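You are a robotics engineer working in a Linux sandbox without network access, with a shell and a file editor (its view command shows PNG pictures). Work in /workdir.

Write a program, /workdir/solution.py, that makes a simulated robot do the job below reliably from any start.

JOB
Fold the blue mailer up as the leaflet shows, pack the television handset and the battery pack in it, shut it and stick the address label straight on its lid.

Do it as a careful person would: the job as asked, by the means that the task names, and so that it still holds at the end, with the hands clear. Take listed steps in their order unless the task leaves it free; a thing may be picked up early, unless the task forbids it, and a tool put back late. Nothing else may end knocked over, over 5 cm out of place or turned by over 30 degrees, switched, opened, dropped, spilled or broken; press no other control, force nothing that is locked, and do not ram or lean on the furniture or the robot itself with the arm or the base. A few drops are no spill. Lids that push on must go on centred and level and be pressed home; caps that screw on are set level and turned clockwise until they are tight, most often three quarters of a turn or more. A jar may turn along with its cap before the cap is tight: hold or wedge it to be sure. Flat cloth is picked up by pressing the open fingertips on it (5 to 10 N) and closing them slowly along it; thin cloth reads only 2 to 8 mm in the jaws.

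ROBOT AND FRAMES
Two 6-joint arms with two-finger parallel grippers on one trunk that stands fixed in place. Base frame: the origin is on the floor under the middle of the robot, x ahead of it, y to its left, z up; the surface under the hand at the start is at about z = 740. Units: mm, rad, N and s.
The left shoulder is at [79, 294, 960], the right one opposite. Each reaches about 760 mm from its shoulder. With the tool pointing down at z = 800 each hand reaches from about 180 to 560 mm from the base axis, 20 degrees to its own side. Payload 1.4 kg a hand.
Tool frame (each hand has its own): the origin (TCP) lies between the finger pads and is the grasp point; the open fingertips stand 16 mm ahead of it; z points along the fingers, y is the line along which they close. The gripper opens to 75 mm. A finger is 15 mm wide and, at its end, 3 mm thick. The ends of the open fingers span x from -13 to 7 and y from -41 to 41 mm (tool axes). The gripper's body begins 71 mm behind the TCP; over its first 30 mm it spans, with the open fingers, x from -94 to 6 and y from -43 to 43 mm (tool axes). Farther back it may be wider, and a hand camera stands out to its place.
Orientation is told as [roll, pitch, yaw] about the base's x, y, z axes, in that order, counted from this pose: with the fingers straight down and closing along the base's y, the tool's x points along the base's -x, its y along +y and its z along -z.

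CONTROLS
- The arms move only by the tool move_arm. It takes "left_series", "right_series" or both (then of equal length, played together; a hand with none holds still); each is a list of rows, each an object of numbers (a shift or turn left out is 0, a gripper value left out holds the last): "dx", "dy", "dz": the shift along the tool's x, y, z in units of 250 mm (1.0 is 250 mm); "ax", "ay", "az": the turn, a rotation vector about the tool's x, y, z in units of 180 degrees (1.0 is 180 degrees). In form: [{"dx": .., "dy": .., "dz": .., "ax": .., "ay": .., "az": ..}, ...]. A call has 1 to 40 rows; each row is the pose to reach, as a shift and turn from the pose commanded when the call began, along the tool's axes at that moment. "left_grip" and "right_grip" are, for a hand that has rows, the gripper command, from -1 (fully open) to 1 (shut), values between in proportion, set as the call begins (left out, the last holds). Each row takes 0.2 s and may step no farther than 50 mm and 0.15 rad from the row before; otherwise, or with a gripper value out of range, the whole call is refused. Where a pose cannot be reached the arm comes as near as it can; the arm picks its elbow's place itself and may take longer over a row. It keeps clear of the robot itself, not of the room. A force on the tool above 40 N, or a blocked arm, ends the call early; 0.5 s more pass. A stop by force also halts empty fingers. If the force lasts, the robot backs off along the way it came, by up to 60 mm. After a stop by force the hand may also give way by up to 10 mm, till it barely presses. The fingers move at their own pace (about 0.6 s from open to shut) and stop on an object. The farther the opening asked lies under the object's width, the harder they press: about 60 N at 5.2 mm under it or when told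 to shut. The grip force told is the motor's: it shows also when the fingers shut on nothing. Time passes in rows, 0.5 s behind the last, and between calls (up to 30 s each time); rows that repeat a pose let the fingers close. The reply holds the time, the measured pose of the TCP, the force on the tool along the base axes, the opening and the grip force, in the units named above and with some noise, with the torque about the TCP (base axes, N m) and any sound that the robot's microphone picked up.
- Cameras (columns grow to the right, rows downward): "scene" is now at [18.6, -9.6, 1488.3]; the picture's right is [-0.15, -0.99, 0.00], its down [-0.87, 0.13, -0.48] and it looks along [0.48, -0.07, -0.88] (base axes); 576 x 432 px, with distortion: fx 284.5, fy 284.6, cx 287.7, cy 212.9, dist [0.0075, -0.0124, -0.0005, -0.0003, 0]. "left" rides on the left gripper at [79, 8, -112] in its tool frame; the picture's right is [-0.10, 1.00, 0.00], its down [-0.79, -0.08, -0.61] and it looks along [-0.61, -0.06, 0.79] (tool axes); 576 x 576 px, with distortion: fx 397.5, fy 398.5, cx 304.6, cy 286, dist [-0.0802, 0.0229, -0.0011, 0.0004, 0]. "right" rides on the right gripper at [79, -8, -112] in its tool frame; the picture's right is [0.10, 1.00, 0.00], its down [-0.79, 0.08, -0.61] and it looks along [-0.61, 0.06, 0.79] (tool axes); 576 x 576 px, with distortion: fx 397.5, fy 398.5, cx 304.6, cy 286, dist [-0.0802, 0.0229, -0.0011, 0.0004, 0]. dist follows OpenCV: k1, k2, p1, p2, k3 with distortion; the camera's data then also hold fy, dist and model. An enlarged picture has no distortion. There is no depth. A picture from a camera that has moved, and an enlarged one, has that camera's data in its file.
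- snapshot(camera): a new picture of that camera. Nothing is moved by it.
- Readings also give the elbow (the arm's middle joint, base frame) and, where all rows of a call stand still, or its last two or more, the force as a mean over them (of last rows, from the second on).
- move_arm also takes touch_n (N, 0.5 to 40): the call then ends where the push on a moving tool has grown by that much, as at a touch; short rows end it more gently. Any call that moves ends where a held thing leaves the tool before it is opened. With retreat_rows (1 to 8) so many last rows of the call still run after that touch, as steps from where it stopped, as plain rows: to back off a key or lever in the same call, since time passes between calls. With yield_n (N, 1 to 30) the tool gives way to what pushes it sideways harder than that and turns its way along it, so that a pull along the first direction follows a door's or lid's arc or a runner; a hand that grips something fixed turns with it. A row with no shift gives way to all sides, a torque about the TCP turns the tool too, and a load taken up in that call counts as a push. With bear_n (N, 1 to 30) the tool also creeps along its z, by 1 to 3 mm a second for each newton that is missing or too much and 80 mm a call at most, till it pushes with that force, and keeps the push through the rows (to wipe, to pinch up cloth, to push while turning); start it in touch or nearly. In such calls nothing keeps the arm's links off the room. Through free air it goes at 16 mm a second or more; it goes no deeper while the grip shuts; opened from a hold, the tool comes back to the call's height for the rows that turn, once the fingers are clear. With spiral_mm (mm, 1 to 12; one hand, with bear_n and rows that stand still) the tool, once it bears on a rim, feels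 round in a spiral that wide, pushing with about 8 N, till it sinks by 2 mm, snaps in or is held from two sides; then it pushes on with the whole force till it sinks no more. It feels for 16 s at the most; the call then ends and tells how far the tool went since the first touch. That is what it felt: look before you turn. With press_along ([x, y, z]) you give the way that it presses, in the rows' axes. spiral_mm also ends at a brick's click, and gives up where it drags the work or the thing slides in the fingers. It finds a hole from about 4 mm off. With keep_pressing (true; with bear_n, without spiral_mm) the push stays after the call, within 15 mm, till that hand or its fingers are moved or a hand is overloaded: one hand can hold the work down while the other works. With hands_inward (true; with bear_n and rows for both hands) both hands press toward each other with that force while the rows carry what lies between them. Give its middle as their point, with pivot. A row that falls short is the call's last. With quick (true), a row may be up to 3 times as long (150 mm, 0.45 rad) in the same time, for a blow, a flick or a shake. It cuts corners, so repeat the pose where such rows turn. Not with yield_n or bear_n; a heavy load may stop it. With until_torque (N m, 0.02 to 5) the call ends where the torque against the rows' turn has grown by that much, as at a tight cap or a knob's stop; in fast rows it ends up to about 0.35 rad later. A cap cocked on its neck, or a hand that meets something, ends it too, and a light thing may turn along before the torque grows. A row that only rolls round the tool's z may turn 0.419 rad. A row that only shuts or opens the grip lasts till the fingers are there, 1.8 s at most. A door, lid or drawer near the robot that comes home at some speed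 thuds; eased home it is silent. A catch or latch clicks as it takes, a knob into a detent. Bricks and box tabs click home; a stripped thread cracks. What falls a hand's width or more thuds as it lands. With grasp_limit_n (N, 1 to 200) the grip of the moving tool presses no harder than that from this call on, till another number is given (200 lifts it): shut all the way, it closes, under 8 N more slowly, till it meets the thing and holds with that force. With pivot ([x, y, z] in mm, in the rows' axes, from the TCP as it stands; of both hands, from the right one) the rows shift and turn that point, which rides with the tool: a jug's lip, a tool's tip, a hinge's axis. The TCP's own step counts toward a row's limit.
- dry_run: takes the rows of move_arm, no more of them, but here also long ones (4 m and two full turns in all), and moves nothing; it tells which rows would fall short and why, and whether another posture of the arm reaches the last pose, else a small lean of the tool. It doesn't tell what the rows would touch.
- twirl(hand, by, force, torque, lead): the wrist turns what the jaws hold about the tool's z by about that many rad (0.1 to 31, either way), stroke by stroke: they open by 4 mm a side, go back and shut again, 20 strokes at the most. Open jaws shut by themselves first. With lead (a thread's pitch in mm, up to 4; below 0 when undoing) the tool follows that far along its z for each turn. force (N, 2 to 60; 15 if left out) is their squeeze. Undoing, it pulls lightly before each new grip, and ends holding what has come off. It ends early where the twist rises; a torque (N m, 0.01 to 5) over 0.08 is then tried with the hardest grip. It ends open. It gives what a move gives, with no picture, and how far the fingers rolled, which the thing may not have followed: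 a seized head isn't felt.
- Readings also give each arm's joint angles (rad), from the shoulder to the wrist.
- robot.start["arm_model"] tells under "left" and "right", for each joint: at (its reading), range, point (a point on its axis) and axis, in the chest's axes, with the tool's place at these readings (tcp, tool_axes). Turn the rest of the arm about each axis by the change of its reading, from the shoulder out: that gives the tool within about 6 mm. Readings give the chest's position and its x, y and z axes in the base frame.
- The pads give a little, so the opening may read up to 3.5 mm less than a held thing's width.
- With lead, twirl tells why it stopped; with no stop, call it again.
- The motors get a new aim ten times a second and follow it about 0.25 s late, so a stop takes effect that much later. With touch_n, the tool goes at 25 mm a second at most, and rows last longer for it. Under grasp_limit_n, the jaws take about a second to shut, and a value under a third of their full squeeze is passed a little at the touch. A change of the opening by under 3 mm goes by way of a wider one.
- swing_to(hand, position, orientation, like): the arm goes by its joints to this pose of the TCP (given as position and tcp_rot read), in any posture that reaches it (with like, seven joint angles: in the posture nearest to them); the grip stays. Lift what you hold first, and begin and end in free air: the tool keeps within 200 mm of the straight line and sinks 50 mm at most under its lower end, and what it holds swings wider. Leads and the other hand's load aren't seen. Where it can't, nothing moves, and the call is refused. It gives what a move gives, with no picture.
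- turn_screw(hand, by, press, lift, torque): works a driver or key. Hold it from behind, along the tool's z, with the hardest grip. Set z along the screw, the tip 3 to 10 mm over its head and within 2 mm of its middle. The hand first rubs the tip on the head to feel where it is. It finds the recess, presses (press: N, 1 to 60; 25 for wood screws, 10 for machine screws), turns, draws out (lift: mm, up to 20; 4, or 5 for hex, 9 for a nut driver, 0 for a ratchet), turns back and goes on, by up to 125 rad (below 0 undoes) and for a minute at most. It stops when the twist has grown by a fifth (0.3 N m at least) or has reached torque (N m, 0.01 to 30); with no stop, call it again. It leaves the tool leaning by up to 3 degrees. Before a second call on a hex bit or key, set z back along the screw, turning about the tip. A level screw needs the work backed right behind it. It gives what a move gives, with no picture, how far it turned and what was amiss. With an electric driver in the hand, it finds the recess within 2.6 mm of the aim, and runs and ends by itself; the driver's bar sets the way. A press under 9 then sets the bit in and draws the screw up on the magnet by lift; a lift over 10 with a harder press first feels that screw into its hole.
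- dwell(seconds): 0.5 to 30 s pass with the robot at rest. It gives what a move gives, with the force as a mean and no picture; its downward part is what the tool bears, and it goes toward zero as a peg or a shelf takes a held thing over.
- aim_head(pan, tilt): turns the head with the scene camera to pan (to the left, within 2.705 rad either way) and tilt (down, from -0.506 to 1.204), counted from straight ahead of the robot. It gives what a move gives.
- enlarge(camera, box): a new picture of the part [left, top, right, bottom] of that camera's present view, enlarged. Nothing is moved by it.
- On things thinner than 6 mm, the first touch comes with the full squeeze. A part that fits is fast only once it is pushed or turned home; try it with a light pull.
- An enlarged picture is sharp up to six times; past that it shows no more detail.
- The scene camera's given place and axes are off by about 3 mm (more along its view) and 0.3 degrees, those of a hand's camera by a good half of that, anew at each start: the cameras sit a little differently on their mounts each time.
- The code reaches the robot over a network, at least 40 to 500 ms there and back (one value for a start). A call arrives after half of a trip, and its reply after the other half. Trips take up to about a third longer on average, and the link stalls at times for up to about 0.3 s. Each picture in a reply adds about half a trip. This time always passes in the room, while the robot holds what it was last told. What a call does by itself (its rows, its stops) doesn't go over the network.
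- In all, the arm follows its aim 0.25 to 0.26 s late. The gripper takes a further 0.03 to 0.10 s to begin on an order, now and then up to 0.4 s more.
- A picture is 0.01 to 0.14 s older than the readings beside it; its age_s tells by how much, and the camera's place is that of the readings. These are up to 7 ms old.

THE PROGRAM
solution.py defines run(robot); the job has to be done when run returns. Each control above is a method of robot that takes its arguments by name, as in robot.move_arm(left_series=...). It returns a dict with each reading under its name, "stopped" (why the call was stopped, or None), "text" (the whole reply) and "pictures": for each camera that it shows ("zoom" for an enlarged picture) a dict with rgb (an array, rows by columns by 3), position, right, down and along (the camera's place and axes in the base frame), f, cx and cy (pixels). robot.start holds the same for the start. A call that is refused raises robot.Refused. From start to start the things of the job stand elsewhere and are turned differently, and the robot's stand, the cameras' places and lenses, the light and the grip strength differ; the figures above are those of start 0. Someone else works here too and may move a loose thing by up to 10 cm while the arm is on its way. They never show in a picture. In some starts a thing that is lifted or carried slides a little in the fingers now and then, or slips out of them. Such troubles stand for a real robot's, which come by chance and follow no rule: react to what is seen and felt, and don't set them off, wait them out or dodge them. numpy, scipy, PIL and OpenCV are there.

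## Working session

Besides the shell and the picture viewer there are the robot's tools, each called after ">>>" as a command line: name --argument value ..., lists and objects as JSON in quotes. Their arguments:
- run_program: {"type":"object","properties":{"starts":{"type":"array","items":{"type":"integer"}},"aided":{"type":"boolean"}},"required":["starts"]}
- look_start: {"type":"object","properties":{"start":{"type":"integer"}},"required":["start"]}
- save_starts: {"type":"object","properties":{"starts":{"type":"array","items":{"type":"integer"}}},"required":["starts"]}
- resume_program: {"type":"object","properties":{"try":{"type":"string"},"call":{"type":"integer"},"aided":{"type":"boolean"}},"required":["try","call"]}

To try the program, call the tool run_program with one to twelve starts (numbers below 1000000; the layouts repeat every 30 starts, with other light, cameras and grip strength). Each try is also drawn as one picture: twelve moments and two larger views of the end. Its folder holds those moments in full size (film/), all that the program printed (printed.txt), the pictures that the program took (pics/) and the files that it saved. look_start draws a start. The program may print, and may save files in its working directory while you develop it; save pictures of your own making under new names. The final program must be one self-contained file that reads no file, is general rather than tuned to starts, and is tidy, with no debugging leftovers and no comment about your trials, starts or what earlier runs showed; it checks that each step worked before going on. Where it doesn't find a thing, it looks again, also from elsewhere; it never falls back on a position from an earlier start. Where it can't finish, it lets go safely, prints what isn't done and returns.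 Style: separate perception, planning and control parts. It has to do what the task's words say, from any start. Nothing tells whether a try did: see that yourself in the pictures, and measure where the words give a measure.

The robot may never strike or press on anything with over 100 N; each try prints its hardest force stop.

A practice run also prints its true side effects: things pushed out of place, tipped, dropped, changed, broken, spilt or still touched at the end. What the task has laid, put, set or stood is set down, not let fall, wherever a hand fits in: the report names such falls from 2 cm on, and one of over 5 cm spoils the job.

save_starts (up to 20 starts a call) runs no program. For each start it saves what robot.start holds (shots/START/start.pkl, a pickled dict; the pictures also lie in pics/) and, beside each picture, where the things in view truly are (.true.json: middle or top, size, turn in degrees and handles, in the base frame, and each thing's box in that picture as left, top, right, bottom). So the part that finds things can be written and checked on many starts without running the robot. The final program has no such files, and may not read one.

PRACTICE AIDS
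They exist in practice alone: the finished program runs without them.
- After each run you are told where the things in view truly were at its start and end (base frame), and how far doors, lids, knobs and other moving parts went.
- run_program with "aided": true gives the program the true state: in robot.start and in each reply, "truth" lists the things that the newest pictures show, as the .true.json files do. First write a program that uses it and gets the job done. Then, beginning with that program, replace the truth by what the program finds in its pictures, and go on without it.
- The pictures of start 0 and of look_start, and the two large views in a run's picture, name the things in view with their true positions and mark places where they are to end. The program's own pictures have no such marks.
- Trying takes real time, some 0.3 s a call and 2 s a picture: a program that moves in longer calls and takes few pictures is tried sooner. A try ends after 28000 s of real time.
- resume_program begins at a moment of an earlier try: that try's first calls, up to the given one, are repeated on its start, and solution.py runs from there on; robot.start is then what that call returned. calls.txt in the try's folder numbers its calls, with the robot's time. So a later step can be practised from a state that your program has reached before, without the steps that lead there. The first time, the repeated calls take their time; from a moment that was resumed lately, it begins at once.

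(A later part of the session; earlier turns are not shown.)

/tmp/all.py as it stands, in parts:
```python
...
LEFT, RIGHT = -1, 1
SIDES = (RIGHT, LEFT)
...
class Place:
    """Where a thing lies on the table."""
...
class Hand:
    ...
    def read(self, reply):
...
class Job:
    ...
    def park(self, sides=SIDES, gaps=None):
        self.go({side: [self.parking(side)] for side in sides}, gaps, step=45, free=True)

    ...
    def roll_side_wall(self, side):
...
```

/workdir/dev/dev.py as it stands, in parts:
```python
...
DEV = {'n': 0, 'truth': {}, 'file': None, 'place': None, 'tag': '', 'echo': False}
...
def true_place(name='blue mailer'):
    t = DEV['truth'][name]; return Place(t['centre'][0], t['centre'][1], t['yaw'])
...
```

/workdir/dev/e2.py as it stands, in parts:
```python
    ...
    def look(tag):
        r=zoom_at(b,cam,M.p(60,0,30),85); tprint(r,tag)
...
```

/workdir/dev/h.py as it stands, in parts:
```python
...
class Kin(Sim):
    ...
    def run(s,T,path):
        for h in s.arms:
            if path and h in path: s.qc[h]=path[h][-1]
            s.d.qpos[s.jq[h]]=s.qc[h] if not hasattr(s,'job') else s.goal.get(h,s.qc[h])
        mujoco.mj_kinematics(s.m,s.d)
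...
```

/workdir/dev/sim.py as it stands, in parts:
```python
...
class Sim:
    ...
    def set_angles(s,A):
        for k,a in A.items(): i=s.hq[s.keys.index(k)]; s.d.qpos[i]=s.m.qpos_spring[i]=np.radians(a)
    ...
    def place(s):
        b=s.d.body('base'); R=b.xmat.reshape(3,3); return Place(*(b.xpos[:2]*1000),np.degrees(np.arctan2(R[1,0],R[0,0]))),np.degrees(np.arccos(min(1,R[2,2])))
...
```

```bash
cd /workdir; cat > /tmp/roll.py <<'E'
import sys
exec(open('/workdir/dev/h.py').read())
def state(F=80,B=81,**more):
    A={'front':F,'back':B,'lid':-32,('wing',RIGHT):19}
    for s in SIDES: A['front ear',s]=A['back ear',s]=89
    return A
def setup(A,du=0,place=(410,70,-90),mu=(.52,.5,.4)):
    sim=Sim(Place(*place),mu=mu); j=Job(sim); j.park(gaps={1:0,-1:0}); sim.set_angles(A); sim.run(.5,None); j.look(); j.mailer.place.y-=du; DEV['place']=true_place(); return sim,j
if __name__=='__main__':
    t=time.time(); sim,j=setup(state()); sim.rec=True
    try: j.roll_side_wall(RIGHT)
    except Setback as e: print(e)
    print(time.time()-t)
E
python3 /tmp/roll.py 2>&1 | cut -c1-210
```

```text
[6] pry<roll_side_wall t=16 |r[228   1   1] P[-9.5 -0.1 -4.3] g-0 box(410,70,-90,t0) F=80 B=77 L=-34 Rfe=89 Rbe=89 Rw=19 Lfe=89 Lbe=89   L.f+0>base0:12 L.f-0>base0:13 R.f+0>table:9,innerR:10
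[7] pry<roll_side_wall t=21 |r[181   5  66] P[-0.  -0.1 -1.3] g-0 |l[-42   0   6] P[  1.6   0.3 -19.9] g-0 Rt=2 Ri=3   L.f+0>base0:11 L.f-0>base0:12 R.f+0>table:1,innerR:10
[8] pry<roll_side_wall t=22 |r[237  -1  18] P[0.1 0.1 0.5] g-0    L.f+0>base0:12 L.f-0>base0:13
[10] pry<roll_side_wall t=28 |r[228   1   1] P[-9.6 -0.1 -4.3] g-0 Ri=2   L.f+0>base0:12 L.f-0>base0:13 R.f+0>table:9,innerR:9
[11] pry<roll_side_wall t=33 |r[191   2  66] P[-1.5  0.  -1.5] g-0 |l[-40   1   6] P[  1.3   0.2 -19.9] g-0 Ro=10 Rt=25 Ri=33   L.f+0>base0:11 L.f-0>base0:12 R.f+0>table:3,innerR:10
[12] insist<roll_side_wall t=37 |r[161   0  13] P[-3.   0.2 -0.2] g-0 box(410,71,-90,t0) Ro=16 Rt=20 Ri=25   L.f+0>base0:13 L.f-0>base0:14 R.f+0>innerR:5,innerRtab1:3 R.f+1>innerR:4 R.f+2>innerR:1 R.f+3>innerR:
[13] insist<roll_side_wall t=40 |r[95  3 79] P[-1.6  0.  -0.5] g-0 Rfe=90 Rbe=90 Ro=90 Rt=12 Ri=17   L.f+0>base0:11 L.f-0>base0:12 R.f+0>innerR:3,topR:4,outerR:4 R.f+3>innerR:2,innerRtab-1:3
[14] insist<roll_side_wall t=42 |r[72  4 60] P[-1.7 -0.1 -2.2] g56 B=76 Rfe=99 Rbe=97 Ro=93 Rt=49 Ri=34   L.f+0>base0:11 L.f-0>base0:12 R.f+0>innerR:3 R.f-0>outerR:4
[15] insist<roll_side_wall t=44 |r[74  3 50] P[-0.4 -0.3 -2.6] g50 Rfe=93 Rbe=95 Ro=92 Rt=70 Ri=35   L.f+0>base0:11 L.f-0>base0:13 R.f+0>innerR:2 R.f-0>outerR:3
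[16] insist<roll_side_wall t=45 |r[77  3 43] P[-0.2 -0.  -3.2] g45 B=77 Rfe=90 Rbe=92 Ro=90 Rt=82 Ri=38   L.f+0>base0:11 L.f-0>base0:12 R.f+0>innerR:3 R.f-0>outerR:1
[17] insist<roll_side_wall t=47 |r[83  2 33] P[-0.4  0.2 -3.8] g34 B=78 Rfe=89 Rbe=90 Ro=89 Rt=88 Ri=55   L.f+0>base0:11 L.f-0>base0:12 R.f+0>innerR:3 R.f-0>outerR:3 R.f-1>outerR:1
[18] insist<roll_side_wall t=48 |r[90  2 29] P[-0.2 -0.  -3.4] g20 B=79 Rbe=89 Rt=90 Ri=73   L.f+0>base0:12 L.f-0>base0:14 R.f+0>innerR:4 R.f-0>outerR:2 R.f-1>outerR:4 R.f-2>outerR:4
[19] insist<lock_tabs t=50 |r[94  2 29] P[-0.1 -0.4 -3.5] g11 B=78 Rbe=90 Rt=80 Ri=97   L.f+0>base0:10 L.f-0>base0:12 R.f+0>innerR:32 R.f-0>outerR:21 R.f-1>outerR:10 R.f-2>outerR:2
[20] insist<lock_tabs t=52 |r[95  2 29] P[-0.3 -0.5 -5.4] g8 B=77 Rt=79 Ri=102   L.f+0>base0:10 L.f-0>base0:12 R.f+0>innerR:16 R.f+1>innerR:3 R.f+2>innerR:3 R.f-0>outerR:10 R.f-1>outerR:7 R.f-2>outerR:7
[21] insist<lock_tabs t=56 |r[95  7  7] P[ -0.4  -1.  -14.2] g8 |l[-39   3   6] P[  0.9  -0.  -19.5] g-0 box(413,70,-89,t0) B=78   L.f+0>base0:14 L.f-0>base0:16 R.f+0>innerR:4 R.f+1>innerR:7 R.f+2>innerR:9 R.f+
[22] insist<lock_tabs t=57 B=77 Rfe=88 Rbe=88 Rt=77 Ri=105   L.f+0>base0:12 L.f-0>base0:16 R.f+0>innerR:1 R.f+1>innerR:3 R.f+2>innerR:7 R.f+3>innerR:7 R.f-2>outerR:9 R.f-3>outerR:10
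[23] insist<lock_tabs t=58 |r[93  3  6] P[ 0.6 -1.1  1.1] g22 Ro=88 Rt=75 Ri=95   L.f+0>base0:10 L.f-0>base0:13 R.f+0>innerR:4 R.f+1>innerR:10 R.f+2>innerR:24 R.f+3>innerR:25 R.f-0>outerR:1 R.f-1>outerR:13 R.f-
[24] insist<lock_tabs t=60 |r[96 -1 20] P[ 0.3 -0.6 -0.4] g11 Rt=78 Ri=101   L.f+0>base0:9 L.f-0>base0:13 R.f+0>innerR:3 R.f-2>outerR:2 R.f-3>outerR:2
[25] insist<lock_tabs t=62 |r[96 -2 21] P[ 0.2 -0.5 -2.8] g8 Ro=89 Rt=74 Ri=107   L.f+0>base0:9 L.f-0>base0:13 R.f+0>innerR:3 R.f+1>innerR:5 R.f+2>innerR:6 R.f-1>outerR:6 R.f-2>outerR:12
[26] insist<lock_tabs t=66 |r[96  2  7] P[ -0.4  -0.5 -14.9] g8 box(414,70,-88,t0) B=78 Rfe=89 Rbe=89 Rt=79 Ri=102   L.f+0>base0:12 L.f-0>base0:16 R.f+0>innerR:3 R.f+1>innerR:7 R.f+2>innerR:9 R.f+3>innerR:7 R.f
[27] insist<lock_tabs t=67 |l[-37   4   6] P[  0.6  -0.1 -19.1] g-0 B=77 Rt=75 Ri=106   L.f+0>base0:11 L.f-0>base0:15 R.f+0>innerR:0 R.f+1>innerR:5 R.f+2>innerR:7 R.f+3>innerR:7 R.f-2>outerR:9 R.f-3>outerR:10
[28] insist<lock_tabs t=68 |r[94  0  6] P[ 0.4 -0.6  0.8] g22 Rfe=88 Rbe=88 Ro=88 Rt=74 Ri=98   L.f+0>base0:9 L.f-0>base0:14 R.f+0>innerR:4 R.f+1>innerR:10 R.f+2>innerR:24 R.f+3>innerR:25 R.f-0>outerR:2 R.f-1>o
[29] insist<lock_tabs t=70 |r[97 -3 20] P[ 0.2 -0.4 -0.4] g11 Ro=89 Rt=76 Ri=104   L.f+0>base0:9 L.f-0>base0:13 R.f+0>innerR:2 R.f+1>innerR:0 R.f-2>outerR:2 R.f-3>outerR:2
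[30] insist<lock_tabs t=72 |r[97 -3 20] P[ 0.1 -0.3 -3. ] g8 Rfe=89 Rbe=89 Ro=90 Rt=66 Ri=115   L.f+0>base0:9 L.f-0>base0:13 R.f+0>innerR:6 R.f+1>innerR:8 R.f+2>innerR:9 R.f-0>outerR:2 R.f-1>outerR:10 R.f-2>out
[31] insist<lock_tabs t=76 |r[97 -1  5] P[ -0.3  -0.4 -20.4] g8 box(415,69,-88,t0) B=78 Rbe=90 Rt=79 Ri=103   L.f+0>base0:12 L.f-0>base0:17 R.f+0>innerR:5 R.f+1>innerR:9 R.f+2>innerR:13 R.f+3>innerR:12 R.f-0>ou
[32] insist<lock_tabs t=78 B=77 Rbe=89 Rt=70 Ri=111   L.f+0>base0:11 L.f-0>base0:16 R.f+0>innerR:1,base0:1 R.f+1>innerR:5 R.f+2>innerR:10 R.f+3>innerR:10 R.f-1>outerR:1 R.f-2>outerR:12 R.f-3>outerR:13
[33] insist<lock_tabs t=79 |r[94 -2  4] P[ 0.4 -0.6  1.4] g22 Rfe=88 Rbe=88 Ro=88 Rt=71 Ri=101   L.f+0>base0:9 L.f-0>base0:14 R.f+0>innerR:4,innerRtab-1:1 R.f+1>innerR:9 R.f+2>innerR:23 R.f+3>innerR:24 R.f-0>ou
[34] lift_off<roll_side_wall t=81 |r[ 95   3 112] P[-0.5 -0.2 -2.7] g22 Rfe=89 Ro=51 Rt=44 Ri=64   L.f+0>base0:8 L.f-0>base0:13 R.f+0>innerR:2 R.f-0>outerR:2,topR:1 R.f-1>outerR:3 R.f-2>outerR:2 R.f-3>outerR:2
[35] lift_off<roll_side_wall t=84 |l[-35   8  92] P[ 0.5  0.  -1.1] g-0 Rbe=89 Ro=50   L.f+0>base0:8 L.f-0>base0:13
a side wall's tabs did not click home
8.388132572174072
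```

```bash
cd /workdir; wc -l src/*.py dev/*.py; cat src/c_planning.py
```

```text
   205 src/a_geometry.py
   263 src/b_perception.py
   147 src/b_things.py
   455 src/c_planning.py
   259 src/d_control.py
   150 src/e_job.py
   215 src/f_walls.py
   198 src/g_pack.py
    52 src/h_label.py
   142 src/i_run.py
    12 dev/a1.py
    39 dev/a2.py
    29 dev/a3.py
    20 dev/a4.py
    13 dev/a5.py
    34 dev/aided.py
    25 dev/blank.py
     8 dev/build.py
    56 dev/clear.py
    92 dev/ctl.py
   113 dev/dev.py
    19 dev/e1.py
    44 dev/e10.py
    32 dev/e11.py
    23 dev/e12.py
    17 dev/e2.py
    20 dev/e3.py
    26 dev/e4.py
    27 dev/e5.py
    25 dev/e6.py
    24 dev/e7.py
    22 dev/e8.py
    23 dev/e9.py
    23 dev/fit_hull.py
    50 dev/fit_hull2.py
    51 dev/h.py
    25 dev/kin.py
     7 dev/ld.py
    88 dev/lib.py
    23 dev/oracle.py
    11 dev/r1.py
    11 dev/r10.py
    25 dev/r11.py
    26 dev/r12.py
     4 dev/r13.py
    17 dev/r14.py
    12 dev/r2.py
    15 dev/r3.py
    25 dev/r4.py
    11 dev/r5.py
    21 dev/r6.py
    23 dev/r7.py
     6 dev/r8.py
    14 dev/r9.py
    15 dev/sheet.py
   169 dev/sim.py
     8 dev/sub.py
    19 dev/util.py
     6 dev/zs.py
  3534 total


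# ======================================================================================
# Planning: where the fingers go to fold, pack and label
# ======================================================================================

TIP = vec(1, 0, 16)         # the end of the shut fingers in the tool's frame
OPEN = 75.0
SHOULDER = vec(79, 294)     # the left one
TABLE_FRICTION = 0.45
CREASE_GIVES = 15.0         # the angle from which a fresh crease keeps some of its fold
CREASE_MOMENT = 1.1         # N mm for each mm of a crease, once it gives
FRONT_EDGE = vec(-26, -114.5)
FLAT_PLACE = Place(300, 70, -90)    # where the flat blank is clear of the trunk and the leaflet
WORK_PLACE = Place(415, 70, -90)    # where the mailer is folded once its lid is off the table
WING_PLACES = {RIGHT: Place(400, 50, -92), LEFT: Place(400, -30, -88)}   # where a hand can turn a wing
LID_PLACES = {RIGHT: Place(400, 70, -122), LEFT: Place(400, -50, -58)}   # where it can straddle the lid
SHUT_PLACE = Place(390, 10, -92)
WING_FOLD = 110.0           # how far a wing is turned before it is pressed flat
FLAP_FOLD = 116.0           # how far the tuck flap is creased
FLAT_GAP = 12.0             # the opening at which a wing is squeezed onto the lid
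TUCK_GAP = 56.0             # the opening at which the fingers straddle the flap's crease
WALL_STOP = 139.0           # how far a wall folds before its ears meet the card


@dataclass
class Way:
    """A pose of the tool, told by where its point `at` is, and the push it exerts there."""
    point: np.ndarray
    axes: np.ndarray
    force: np.ndarray = field(default_factory=lambda: np.zeros(3))
    at: np.ndarray = field(default_factory=TIP.copy)
    rows: int = 1

    @property
    def tcp(self):
        return self.point - self.axes @ self.at

    def moved(self, shift=0.0, force=(0, 0, 0), rows=1):
        return Way(self.point + shift, self.axes, vec(*force), self.at, rows)

    def toward(self, other, share):
        point = self.tcp + self.axes @ other.at
        return Way(point + (other.point - point) * share,
                   self.axes @ rotation(rotvec(self.axes.T @ other.axes) * share),
                   self.force + (other.force - self.force) * share, other.at)


def tool(camera, lean=0.0, toward=None):
    """Tool axes with the camera on the given side and the fingers leaning `toward`."""
    camera = unit(camera)
    axes = np.column_stack([camera, np.cross(-UP, camera), -UP])
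    return turn(unit(np.cross(-UP, camera if toward is None else toward)), lean) @ axes


def leading(axes, direction):
    """The point of the shut fingers' end that is foremost in a direction."""
    x, y, _ = direction @ axes
    return TIP + vec(7 * np.tanh(6 * x), 3 * np.tanh(6 * y), 0)


def crease_length(name):
    panel = PANELS[name]
    on_hinge = np.abs((panel.outline - panel.hinge) @ np.cross(panel.axis, UP)) < 0.5
    return np.ptp(panel.outline[on_hinge] @ panel.axis)


def lever_of(name, point):
    """How far a point (u, v) of a panel is from the panel's crease."""
    panel = PANELS[name]
    return abs((vec(*point, 0) - panel.hinge) @ np.cross(panel.axis, UP))


def rest_after(angle):
    """The angle to which a crease springs back after a brief fold."""
    return 0.55 * (angle - CREASE_GIVES)


def crease_moment(name, angle, rest):
    """What a crease pushes back with (N mm): a spring up to its farthest fold, then it gives."""
    farthest = CREASE_GIVES + max(rest / 0.55, rest)
    share = np.clip((angle - rest) / (farthest - rest), 0, 1)
    return crease_length(name) * share * CREASE_MOMENT


@dataclass
class Mailer:
    place: Place
    angles: dict

    def way(self, point, axes, force=(0, 0, 0), at=TIP, rows=1):
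        """A way given in the mailer's frame."""
        frame = self.place.axes
        return Way(self.place.world(point), frame @ axes, frame @ vec(*force), vec(*at), rows)

    def bent(self, changes):
        return Mailer(self.place, {**self.angles, **changes})

    def slope(self, name, edge):
        """How far a panel's free edge has risen from the table, as an angle."""
        rise = folded(self.angles, name, (*edge, 0))[2] / lever_of(name, edge)
        return np.degrees(np.arcsin(np.clip(rise, 0, 1)))

    def push(self, name, point, angle, axes, load=1.0, clear=0.0, at=None):
        """The fingers on the outside of a panel (`clear` mm off it), folding it to an angle."""
        frame, shift = panel_frames({**self.angles, name: angle})[name]
        flat = vec(*point, -clear)
        force = load * crease_moment(name, angle, self.angles[name]) / lever_of(name, point)
        normal = frame @ UP
        return self.way(frame @ flat + shift, axes, normal * force,
                        leading(axes, normal) if at is None else at)

    def push_edge(self, name, edge, angle, axes, thrust, overlap=0.0, gap=0.0, load=1.0):
        """A finger's back on a panel's free edge, thrusting it toward its crease as it rises.

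        The finger reaches `overlap` mm past the edge; once the panel leans away from the finger,
        it is the tip that pushes, on the panel's face.
        """
        frame = panel_frames({**self.angles, name: angle})[name][0]
        flat_inward = np.cross(PANELS[name].axis, UP)
        inward, normal = frame @ flat_inward, frame @ UP
        ahead = np.sign(flat_inward @ axes[:, 1])
        tip = leading(axes, flat_inward) + vec(0, ahead * gap / 2, 0)
        shaft = unit(vec(0, ahead * 0.19, -1))
        if normal @ axes @ shaft < 0:
            return self.push(name, edge + flat_inward[:2] * overlap, angle, axes, load, at=tip)
        way = self.push(name, edge, angle, axes, load, at=tip + shaft * overlap)
        thrust *= min(normal @ axes @ shaft * 2, 1)
        return way.moved(force=way.force + self.place.axes @ inward * thrust)


def heading(degrees):
    return vec(cos(degrees), sin(degrees), 0)


def between(first, last, step=14.0):
    """Even steps after the first value, up to the last."""
    return np.linspace(first, last, int(np.ceil(abs(last - first) / step)) + 1)[1:]


def prying(mailer, name, edge, slope, axes):
    """A finger that raises a panel by its edge; an inner wall bends at three creases."""
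    mailer, thrust = mailer.bent({name: 0.0}), np.interp(slope, (25, 54), (9.5, 3))
    if name[0] == "inner":
        outer = np.interp(slope, (20, 54), (0, 12))
        slope = (slope - outer) / 2
        mailer = mailer.bent({("outer", name[1]): outer, ("top", name[1]): slope})
    return mailer.push_edge(name, edge, slope, axes, thrust)


def holding(mailer, side):
    """A hand that holds the base down, leaning in over its own side wall."""
    u, lean = (38, 30) if mailer.angles["outer", side] > 60 else (45, 33)
    return mailer.way((u * side, 0, CARD), tool(side * U, lean, -side * U), -18 * UP)


def resisting(holder, way):
    """A holding hand that takes up its share of the other hand's push."""
    return holder.moved(force=holder.force - 0.55 * way.force * (1, 1, 0))


def on_wing(mailer, wall, lid=0.0, load=1.0):
    """The right fingers shut on the right wing, holding the back wall and the lid at two angles."""
    wing = np.interp(wall, (0, 70), (48, 20))
    frame, shift = panel_frames({"back": wall, "lid": lid, ("wing", RIGHT): wing})["wing", RIGHT]
    axes = frame @ turn(UP, 8) @ tool(-V, 90, -U)
    tip = frame @ vec(109, 176, CARD / 2) + shift
    moment = crease_moment("back", wall, mailer.angles["back"]) + 1
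    moment += np.interp(wall, (WALL_STOP - 10, WALL_STOP + 7), (0, 200))
    force = (moment + crease_moment("lid", -lid, -mailer.angles["lid"])) / 61
    line = folded({"back": wall}, "back", (tip[0], 54 + moment / force, CARD / 2))
    return mailer.way(line, axes, force * load * turn(U, wall) @ UP, TIP + (line - tip) @ axes)


def tipping(mailer, angle):
    """The right fingers on the lid, tipping the blank back about its back crease."""
    point = folded(mailer.angles, "lid", (35, 165, CARD))
    return mailer.way(V * 54 + turn(U, -angle) @ (point - V * 54), tool(U, 30, V))


def at_front_wall(angle):
    """The axes of the left hand at the front wall: it leans outward, and over as the wall folds."""
    share = np.interp(angle, (55, 110), (0, 1))
    return turn(U, 29 + 10 * share) @ turn(V, -22) @ tool(heading(184 - 18 * share))


def behind_front_wall(mailer, angle, load=1.0):
    """The left fingers behind the front wall as it folds."""
    thrust, overlap = load * np.interp(angle, (45, 70), (5, 0)), np.interp(angle, (40, 80), (15, 20))
    return mailer.push_edge("front", FRONT_EDGE, angle, at_front_wall(angle), thrust, overlap, load=load)


def behind_ear(mailer, side, angle, load=1.0, clear=0.0):
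    """The fingers under the lid's wing, pushing a back ear forward; its wall gives a little."""
    ear = ("back ear", side)
    wall = np.interp(angle - mailer.angles[ear], (0, 20), (mailer.angles["back"], 93))
    return mailer.bent({"back": wall}).push(ear, (side * 133, 76), angle, tool(-V, 58, -side * U), load, clear)


def on_ear(mailer, wall, side, angle):
    """The fingers shut on an ear from above, holding it at an angle and its wall near upright."""
    back, lean, upright = (1, 32, 88) if wall == "back" else (-1, 0, 85)
    stand = np.interp(angle, (20, 100), (mailer.angles[wall], upright))
    frame, shift = panel_frames({wall: stand, (wall + " ear", side): angle})[wall + " ear", side]
    camera, ahead = side * back * U, -back * V
    axes = turn(UP, -side * back * lean) @ np.column_stack([camera, np.cross(ahead, camera), ahead])
    return mailer.way(frame @ vec(side * (127 - 2 * back), back * 83, CARD / 2) + shift, frame @ axes)


def at_side_wall(side, forward=4.0, inward=4.0):
    return turn(V, inward * side) @ tool(-V, forward, V)


# Strokes that roll a side wall: the opening, and for each way the inner fingertip's u and w,
# the hand's lean and the push's u and w.
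WEDGE = (0, ((196, 54, 18, -3, 0), (188, 40, 38, -2.5, 0), (175, 21, 43, -2.5, 0), (161, 12, 43, -3, 0)))
LIFT = (0, ((150, 28, 40, -1.5, 1.5), (132, 44, 35, -2, 1), (103, 52, 28, -3, 0), (99, 73, 25, -2, 0)))
STRADDLE = (56, ((110, 105, 25, 0, 0), (96, 84, 25, 0, 0)))
TUCK = ((56, ((74, 74, 25, -1, -2), (50, 66, 25, -2, -2))), (50, ((52, 53, 10, -1, -3),)),
        (45, ((55, 40, 3, 0, -2),)), (34, ((66, 28, 0, 0, -2),)), (20, ((80, 25, 0, 0, -2),)))


def rolling(mailer, side, stroke):
    gap, ways = stroke
    return [mailer.way((side * u, 0, w), at_side_wall(side, np.interp(u, (111, 186), (13, 4)), lean),
                       (side * out, 0, up), TIP + vec(0, side * (gap / 2 + 1), 0), 3)
            for u, w, lean, out, up in ways]


def pinching(mailer, side, height, push, rows=5):
    """The fingers on both faces of a rolled side wall, pushing down."""
    return mailer.way((95 * side, -4, height), at_side_wall(side, 13, 0), -push * UP, rows=rows)


# How a thing is packed: its widths across the axes that may be gripped, the fingers' pitch, the
# camera's heading in the mailer's frame, the v at which it is lowered and laid down, and its roll.
PACKING = {HANDSET: ({0: HANDSET.width}, 0, 180, 8, 25, 8),
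           BATTERY: ({90: BATTERY.length}, 12, 270, -27, -20, 0)}
WIDTHS = {HANDSET: {0: HANDSET.width}, BATTERY: {0: BATTERY.width, 90: BATTERY.length}}
Grasp = namedtuple("Grasp", "camera pitch width")


def grasps(place, across, pitches):
    """Grasps of a lying thing, given its widths across some of its axes, least leaning first."""
    options = [Grasp((place.yaw + axis + half) % 360, pitch, width) for pitch in pitches
               for axis, width in across.items() for half in (0, 180)]
    return sorted(options, key=lambda g: 2 * g.pitch + 0.3 * abs(g.camera - 170) + g.width)


def on_thing(point, grasp, height=0.0):
    """The fingers astride a thing whose underside is at a point or some way above it."""
    side = heading(grasp.camera)
    axes = tool(side, grasp.pitch, -side)
    lowest = TIP + vec(7, 0, 0)
    return Way(point + 6 * side + (3 + height) * UP, axes, at=lowest)


def carrying(points, grasp, camera):
    """Ways through points, with the camera going round by the robot's side to a new heading."""
    lengths = np.cumsum(np.linalg.norm(np.diff(points, axis=0)[:, :2], axis=1)) + 1
    lengths = np.r_[0, lengths] / lengths[-1]
    shares = np.unique(np.r_[lengths, 0.35, 0.7])
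    return [on_thing(vec(*(np.interp(share, lengths, axis) for axis in np.transpose(points))),
                     grasp._replace(camera=grasp.camera + (camera - grasp.camera) * share))
            for share in shares]


def on_side_wall(mailer, side, height=40.0):
    """The fingers on both faces of a locked side wall, clear of the lid."""
    return mailer.way((95 * side, -8, height), at_side_wall(side, 32, 0))


def on_flap(mailer, angle, load=1.0):
    """The right fingers shut on the tuck flap from its side; the lid goes back as it folds."""
    rest = mailer.angles["lid"]
    lid = rest + load * np.interp(angle, (30, FLAP_FOLD), (0, 1)) * (27 - mailer.angles["back"] - rest)
    frame, shift = panel_frames({**mailer.angles, "lid": lid, "flap": angle})["flap"]
    return mailer.way(frame @ vec(54, 238, CARD / 2) + shift, frame @ at_lid_edge(RIGHT, 32))


def at_lid_edge(side, skew):
    """Tool axes, in the flat blank's frame, of fingers that come at the lid from one side."""
    return turn(UP, skew * side) @ tool(-V, 90, -side * U)


def on_raised_wing(mailer, side, angle):
    """The fingers shut on a wing of the raised lid."""
    frame, shift = panel_frames({**mailer.angles, ("wing", side): angle})["wing", side]
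    return mailer.way(frame @ vec(112 * side, 176, CARD / 2) + shift, frame @ at_lid_edge(side, 6))


def astride_lid(mailer, side, ahead, height, gap, push=0.0):
    """One finger behind the lid and the other over its inside, `ahead` mm past a wing's crease."""
    frame, shift = panel_frames(mailer.angles)["lid"]
    return mailer.way(frame @ vec((87 - ahead) * side, 165, height) + shift, frame @ at_lid_edge(side, 16),
                      -side * U * push, TIP + vec(0, side * gap / 2, 0), 2)


def on_lid(mailer, slope, point, load=1.0, clear=0.0):
    """The left fingers on the outside of the lid, which they bring over to a slope."""
    wall = np.interp(load * (slope - mailer.angles["back"] - mailer.angles["lid"]), (0, 20),
                     (mailer.angles["back"], 91))
    axes = tool(-V, np.interp(slope, (60, 150), (70, 45)), U)
    return mailer.bent({"back": wall}).push("lid", point, slope - wall, axes, load, clear)


def on_wall_top(mailer, side, v):
    """A finger laid across a side wall's top, where it holds the tray down clear of the lid."""
    axes = turn(UP, -20 * side) @ tool(-V, 68, -side * U)
    return mailer.way((98 * side, v, 63), axes, -16 * UP, TIP + vec(0, -4.4 * side, -7.5))


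def astride_flap(mailer, slope, angle, lever, load=1.0, press=0.0):
    """The right hand's front fingertip on the tuck flap and its other fingertip on the lid."""
    angles = {"back": 90, "lid": slope - 90, "flap": angle}
    frames = panel_frames(angles)
    front, corner = folded(angles, "flap", (22, 220 + lever, 0)), folded(angles, "lid", (22, 220, 0))
    along = -frames["lid"][0] @ V
    foot = corner + along * ((front - corner) @ along)
    back = foot + along * np.sqrt(TUCK_GAP ** 2 - np.sum((front - foot) ** 2))
    across = unit(front - back)
    force = frames["lid"][0] @ UP * press
    if load:
        force += frames["flap"][0] @ UP * load * crease_moment("flap", angle, mailer.angles["flap"]) / lever
    return mailer.way((front + back) / 2, np.column_stack([U, across, np.cross(U, across)]), force)


LabelGrasp = namedtuple("LabelGrasp", "camera pitch skew")
LABEL_SPOT = vec(22, 0, 61)         # the label's middle on the shut lid, as the leaflet shows it
LABEL_FREE = 67.0                   # how much of the label stands out of the fingers


def label_grasps():
    """Grasps of the label's free end, each with a place for the box; the easiest come first."""
    places = (SHUT_PLACE, Place(395, -15, -75), Place(395, -25, -58), Place(395, -30, -42))
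    options = [(LabelGrasp(camera, pitch, skew), place) for camera in SIDES for pitch in (42, 50, 58)
               for skew in (0, 18, -18, 34, -34) for place in places]
    return sorted(options, key=lambda o: o[0].pitch + 0.3 * abs(o[0].skew) + 0.15 * (o[1].yaw + 92))


def at_label(grasp, pitch):
    """Tool axes of fingers that slope down along the label, one above it and one below."""
    return tool(grasp.camera * U, 90 - pitch, V) @ turn(V, grasp.skew)


def on_label(label, grasp):
    """Ways to the label's free end: before it, astride it, lifting it, and shut on it."""
    frame, axes = Mailer(replace(label, yaw=label.yaw + 90), {}), at_label(grasp, grasp.pitch)
    along = vec(0, cos(grasp.pitch), -sin(grasp.pitch))
    astride, bend = vec(0, -28, LABEL.top), vec(0, -15, LABEL.top)
    return [frame.way(point, axes) for point in (astride - 45 * along, astride, astride + 7 * UP, bend - 10 * along)]


def laying_label(mailer, grasp, slope):
    """The fingers with the label, whose far end stays on the lid as its slope lessens."""
    chord = LABEL_FREE - 1.5 * (1 - slope / 46)
    return mailer.way(LABEL_SPOT + vec(0, LABEL.length / 2 - chord * cos(slope), 3 + chord * sin(slope)),
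                      at_label(grasp, 42))


def route(start, goal, hindrance, low, cell):
    """Places through which the flat blank slides to a goal over the least hindrance."""
    radius, yaws = int(310 / cell), goal.yaw + np.arange(0, 360, 10.0)
    padded = np.pad(hindrance.astype(np.float32), radius)
    x, y = (low[i] + cell * np.arange(hindrance.shape[i]) for i in range(2))
    rows, columns = (x > 245) & (x < 485), (y > -205) & (y < 155)
    toll = 1 + np.array([cv2.matchTemplate(padded, cv2.dilate(
        blank_mask(yaw, cell, radius), np.ones((3, 3))).astype(np.float32), cv2.TM_CCORR
    )[rows][:, columns] for yaw in yaws]).clip(0)
    nodes = np.stack(np.meshgrid(yaws, x[rows], y[columns], indexing="ij"), -1).reshape(-1, 3)
    index = np.arange(toll.size).reshape(toll.shape)
    graph = sparse.csr_matrix((toll.size, toll.size))
    for step in list(np.ndindex(3, 3, 3))[:13]:
        step = np.array(step) - 1
        a, b = (grid[:, 1:-1, 1:-1].ravel() for grid in (index, np.roll(index, step, (0, 1, 2))))
        cost = np.linalg.norm(step * (2.5, 1, 1)) * (toll.ravel()[a] + toll.ravel()[b])
        graph += sparse.csr_matrix((cost, (a, b)), graph.shape)
    inner = index[:, 1:-1, 1:-1].ravel()
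    first, last = (inner[(np.abs(wrap(nodes[inner, 0] - p.yaw))
                          + np.abs(nodes[inner, 1:] - (p.x, p.y)).sum(1)).argmin()]
                   for p in (start, goal))
    toward, path = dijkstra(graph, False, last, True)[1], [first]
    while path[-1] != last:
        path.append(toward[path[-1]])
    places = [start] + [Place(*nodes[i, [1, 2, 0]]) for i in path[2:-1:2]] + [goal]
    turns = np.unwrap([place.yaw for place in places], period=360)
    return [replace(place, yaw=yaw) for place, yaw in zip(places, turns)]


def dragging(side, spot):
    """The axes of a hand that presses on a spot, leaning so that friction does not wedge it down."""
    reach = np.linalg.norm(spot[:2] - SHOULDER * (1, -side))
    lean = np.interp(reach, (400, 600), (-14, 22)) + np.interp(spot[0], (205, 245), (-10, 0))
    return turn(V, -lean) @ tool(-side * V, 14, side * V)


def drag_points(path):
    """Two points of the blank that stay side by side and within reach along a path."""
    middle = Place(max(p.x for p in path), path[0].y, (path[0].yaw + path[-1].yaw) / 2)
    nearer = np.clip(middle.x - 420, 0, 35)
    inside = cv2.erode(blank_mask(0, 1.0, 300), np.ones((27, 27)))
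    points = {}
    for side in SIDES:
        trials = [middle.axes.T @ vec(-nearer, -y * side, CARD) for y in range(135, 60, -5)]
        points[side] = next((p for p in trials if inside[int(p[0]) + 300, int(p[1]) + 300]),
                            trials[-1])
    return points


def viewing(point, target):
    """A way at a point from which the hand's camera has the target in view."""
    away = (point - target) * (1, 1, 0) - vec(90, 0, 0)
    pitch = np.degrees(np.arctan2(np.linalg.norm(away), point[2] - target[2] + 128))
    return Way(point, tool(away, np.clip(pitch - 38, 0, 25), -unit(away)))


def first_stations(place):
    """Pairs of poses from which both hands see the blank, wherever it lies."""
    return [{side: viewing(vec(x, -y * side, TABLE + height), place.world(V * 60))
             for side in SIDES} for x, y, height in ((390, 230, 130), (300, 130, 120), (250, 240, 190))]


def working_stations(place):
    """Pairs of poses like those of the folding, from which the hands see the blank."""
    mailer = Mailer(replace(WORK_PLACE, x=place.x + 65), {})

    def poses(side):
        out = side * U
        return [mailer.way((150 * side, 0, 110), tool(out - 0.2 * V, 10, -out)),
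                mailer.way((130 * side, -20, 120), tool(-0.8 * out - 0.6 * V, 35)),
                mailer.way((100 * side, -60, 110), tool(-V, 40, -out)),
                mailer.way((110 * side, -90, 120), tool(0.5 * out - V, 20, V - 0.5 * out))]
    return [dict(zip(SIDES, pair)) for pair in zip(*map(poses, SIDES))]


def watching(place, side):
    """A pose beside the mailer from which the hand's camera sees all of it."""
    frame = Place(np.clip(place.x, 345, 430), np.clip(place.y, -60, 90), -90)
    return Mailer(frame, {}).way((230 * side, -40, 130), tool(-V, 50, -side * U))


def in_the_way(thing, place):
    """Whether a thing lies where the blank and the hands will need the table."""
    return any(x < 610 and y < 335 for x, y, _ in place.world(corners(thing)))


def free_spot(thing, others):
    """Where a thing is laid aside: within easy reach, and clear of the other things."""
    def room(spot):
        gaps = [np.abs(place.world(corners(other) * share)[:, :2] - spot) - corners(thing)[0, :2]
                for other, place in others.items() for share in (0, 0.5, 1)]
        return min([45] + [gap.max(1).min() for gap in gaps])

    spots = [vec(x, y) for y in (378, 440) for x in (335, 385, 435, 475)]
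    return max(spots if thing is HANDSET else spots[3::-1] + spots[4:], key=room)
```

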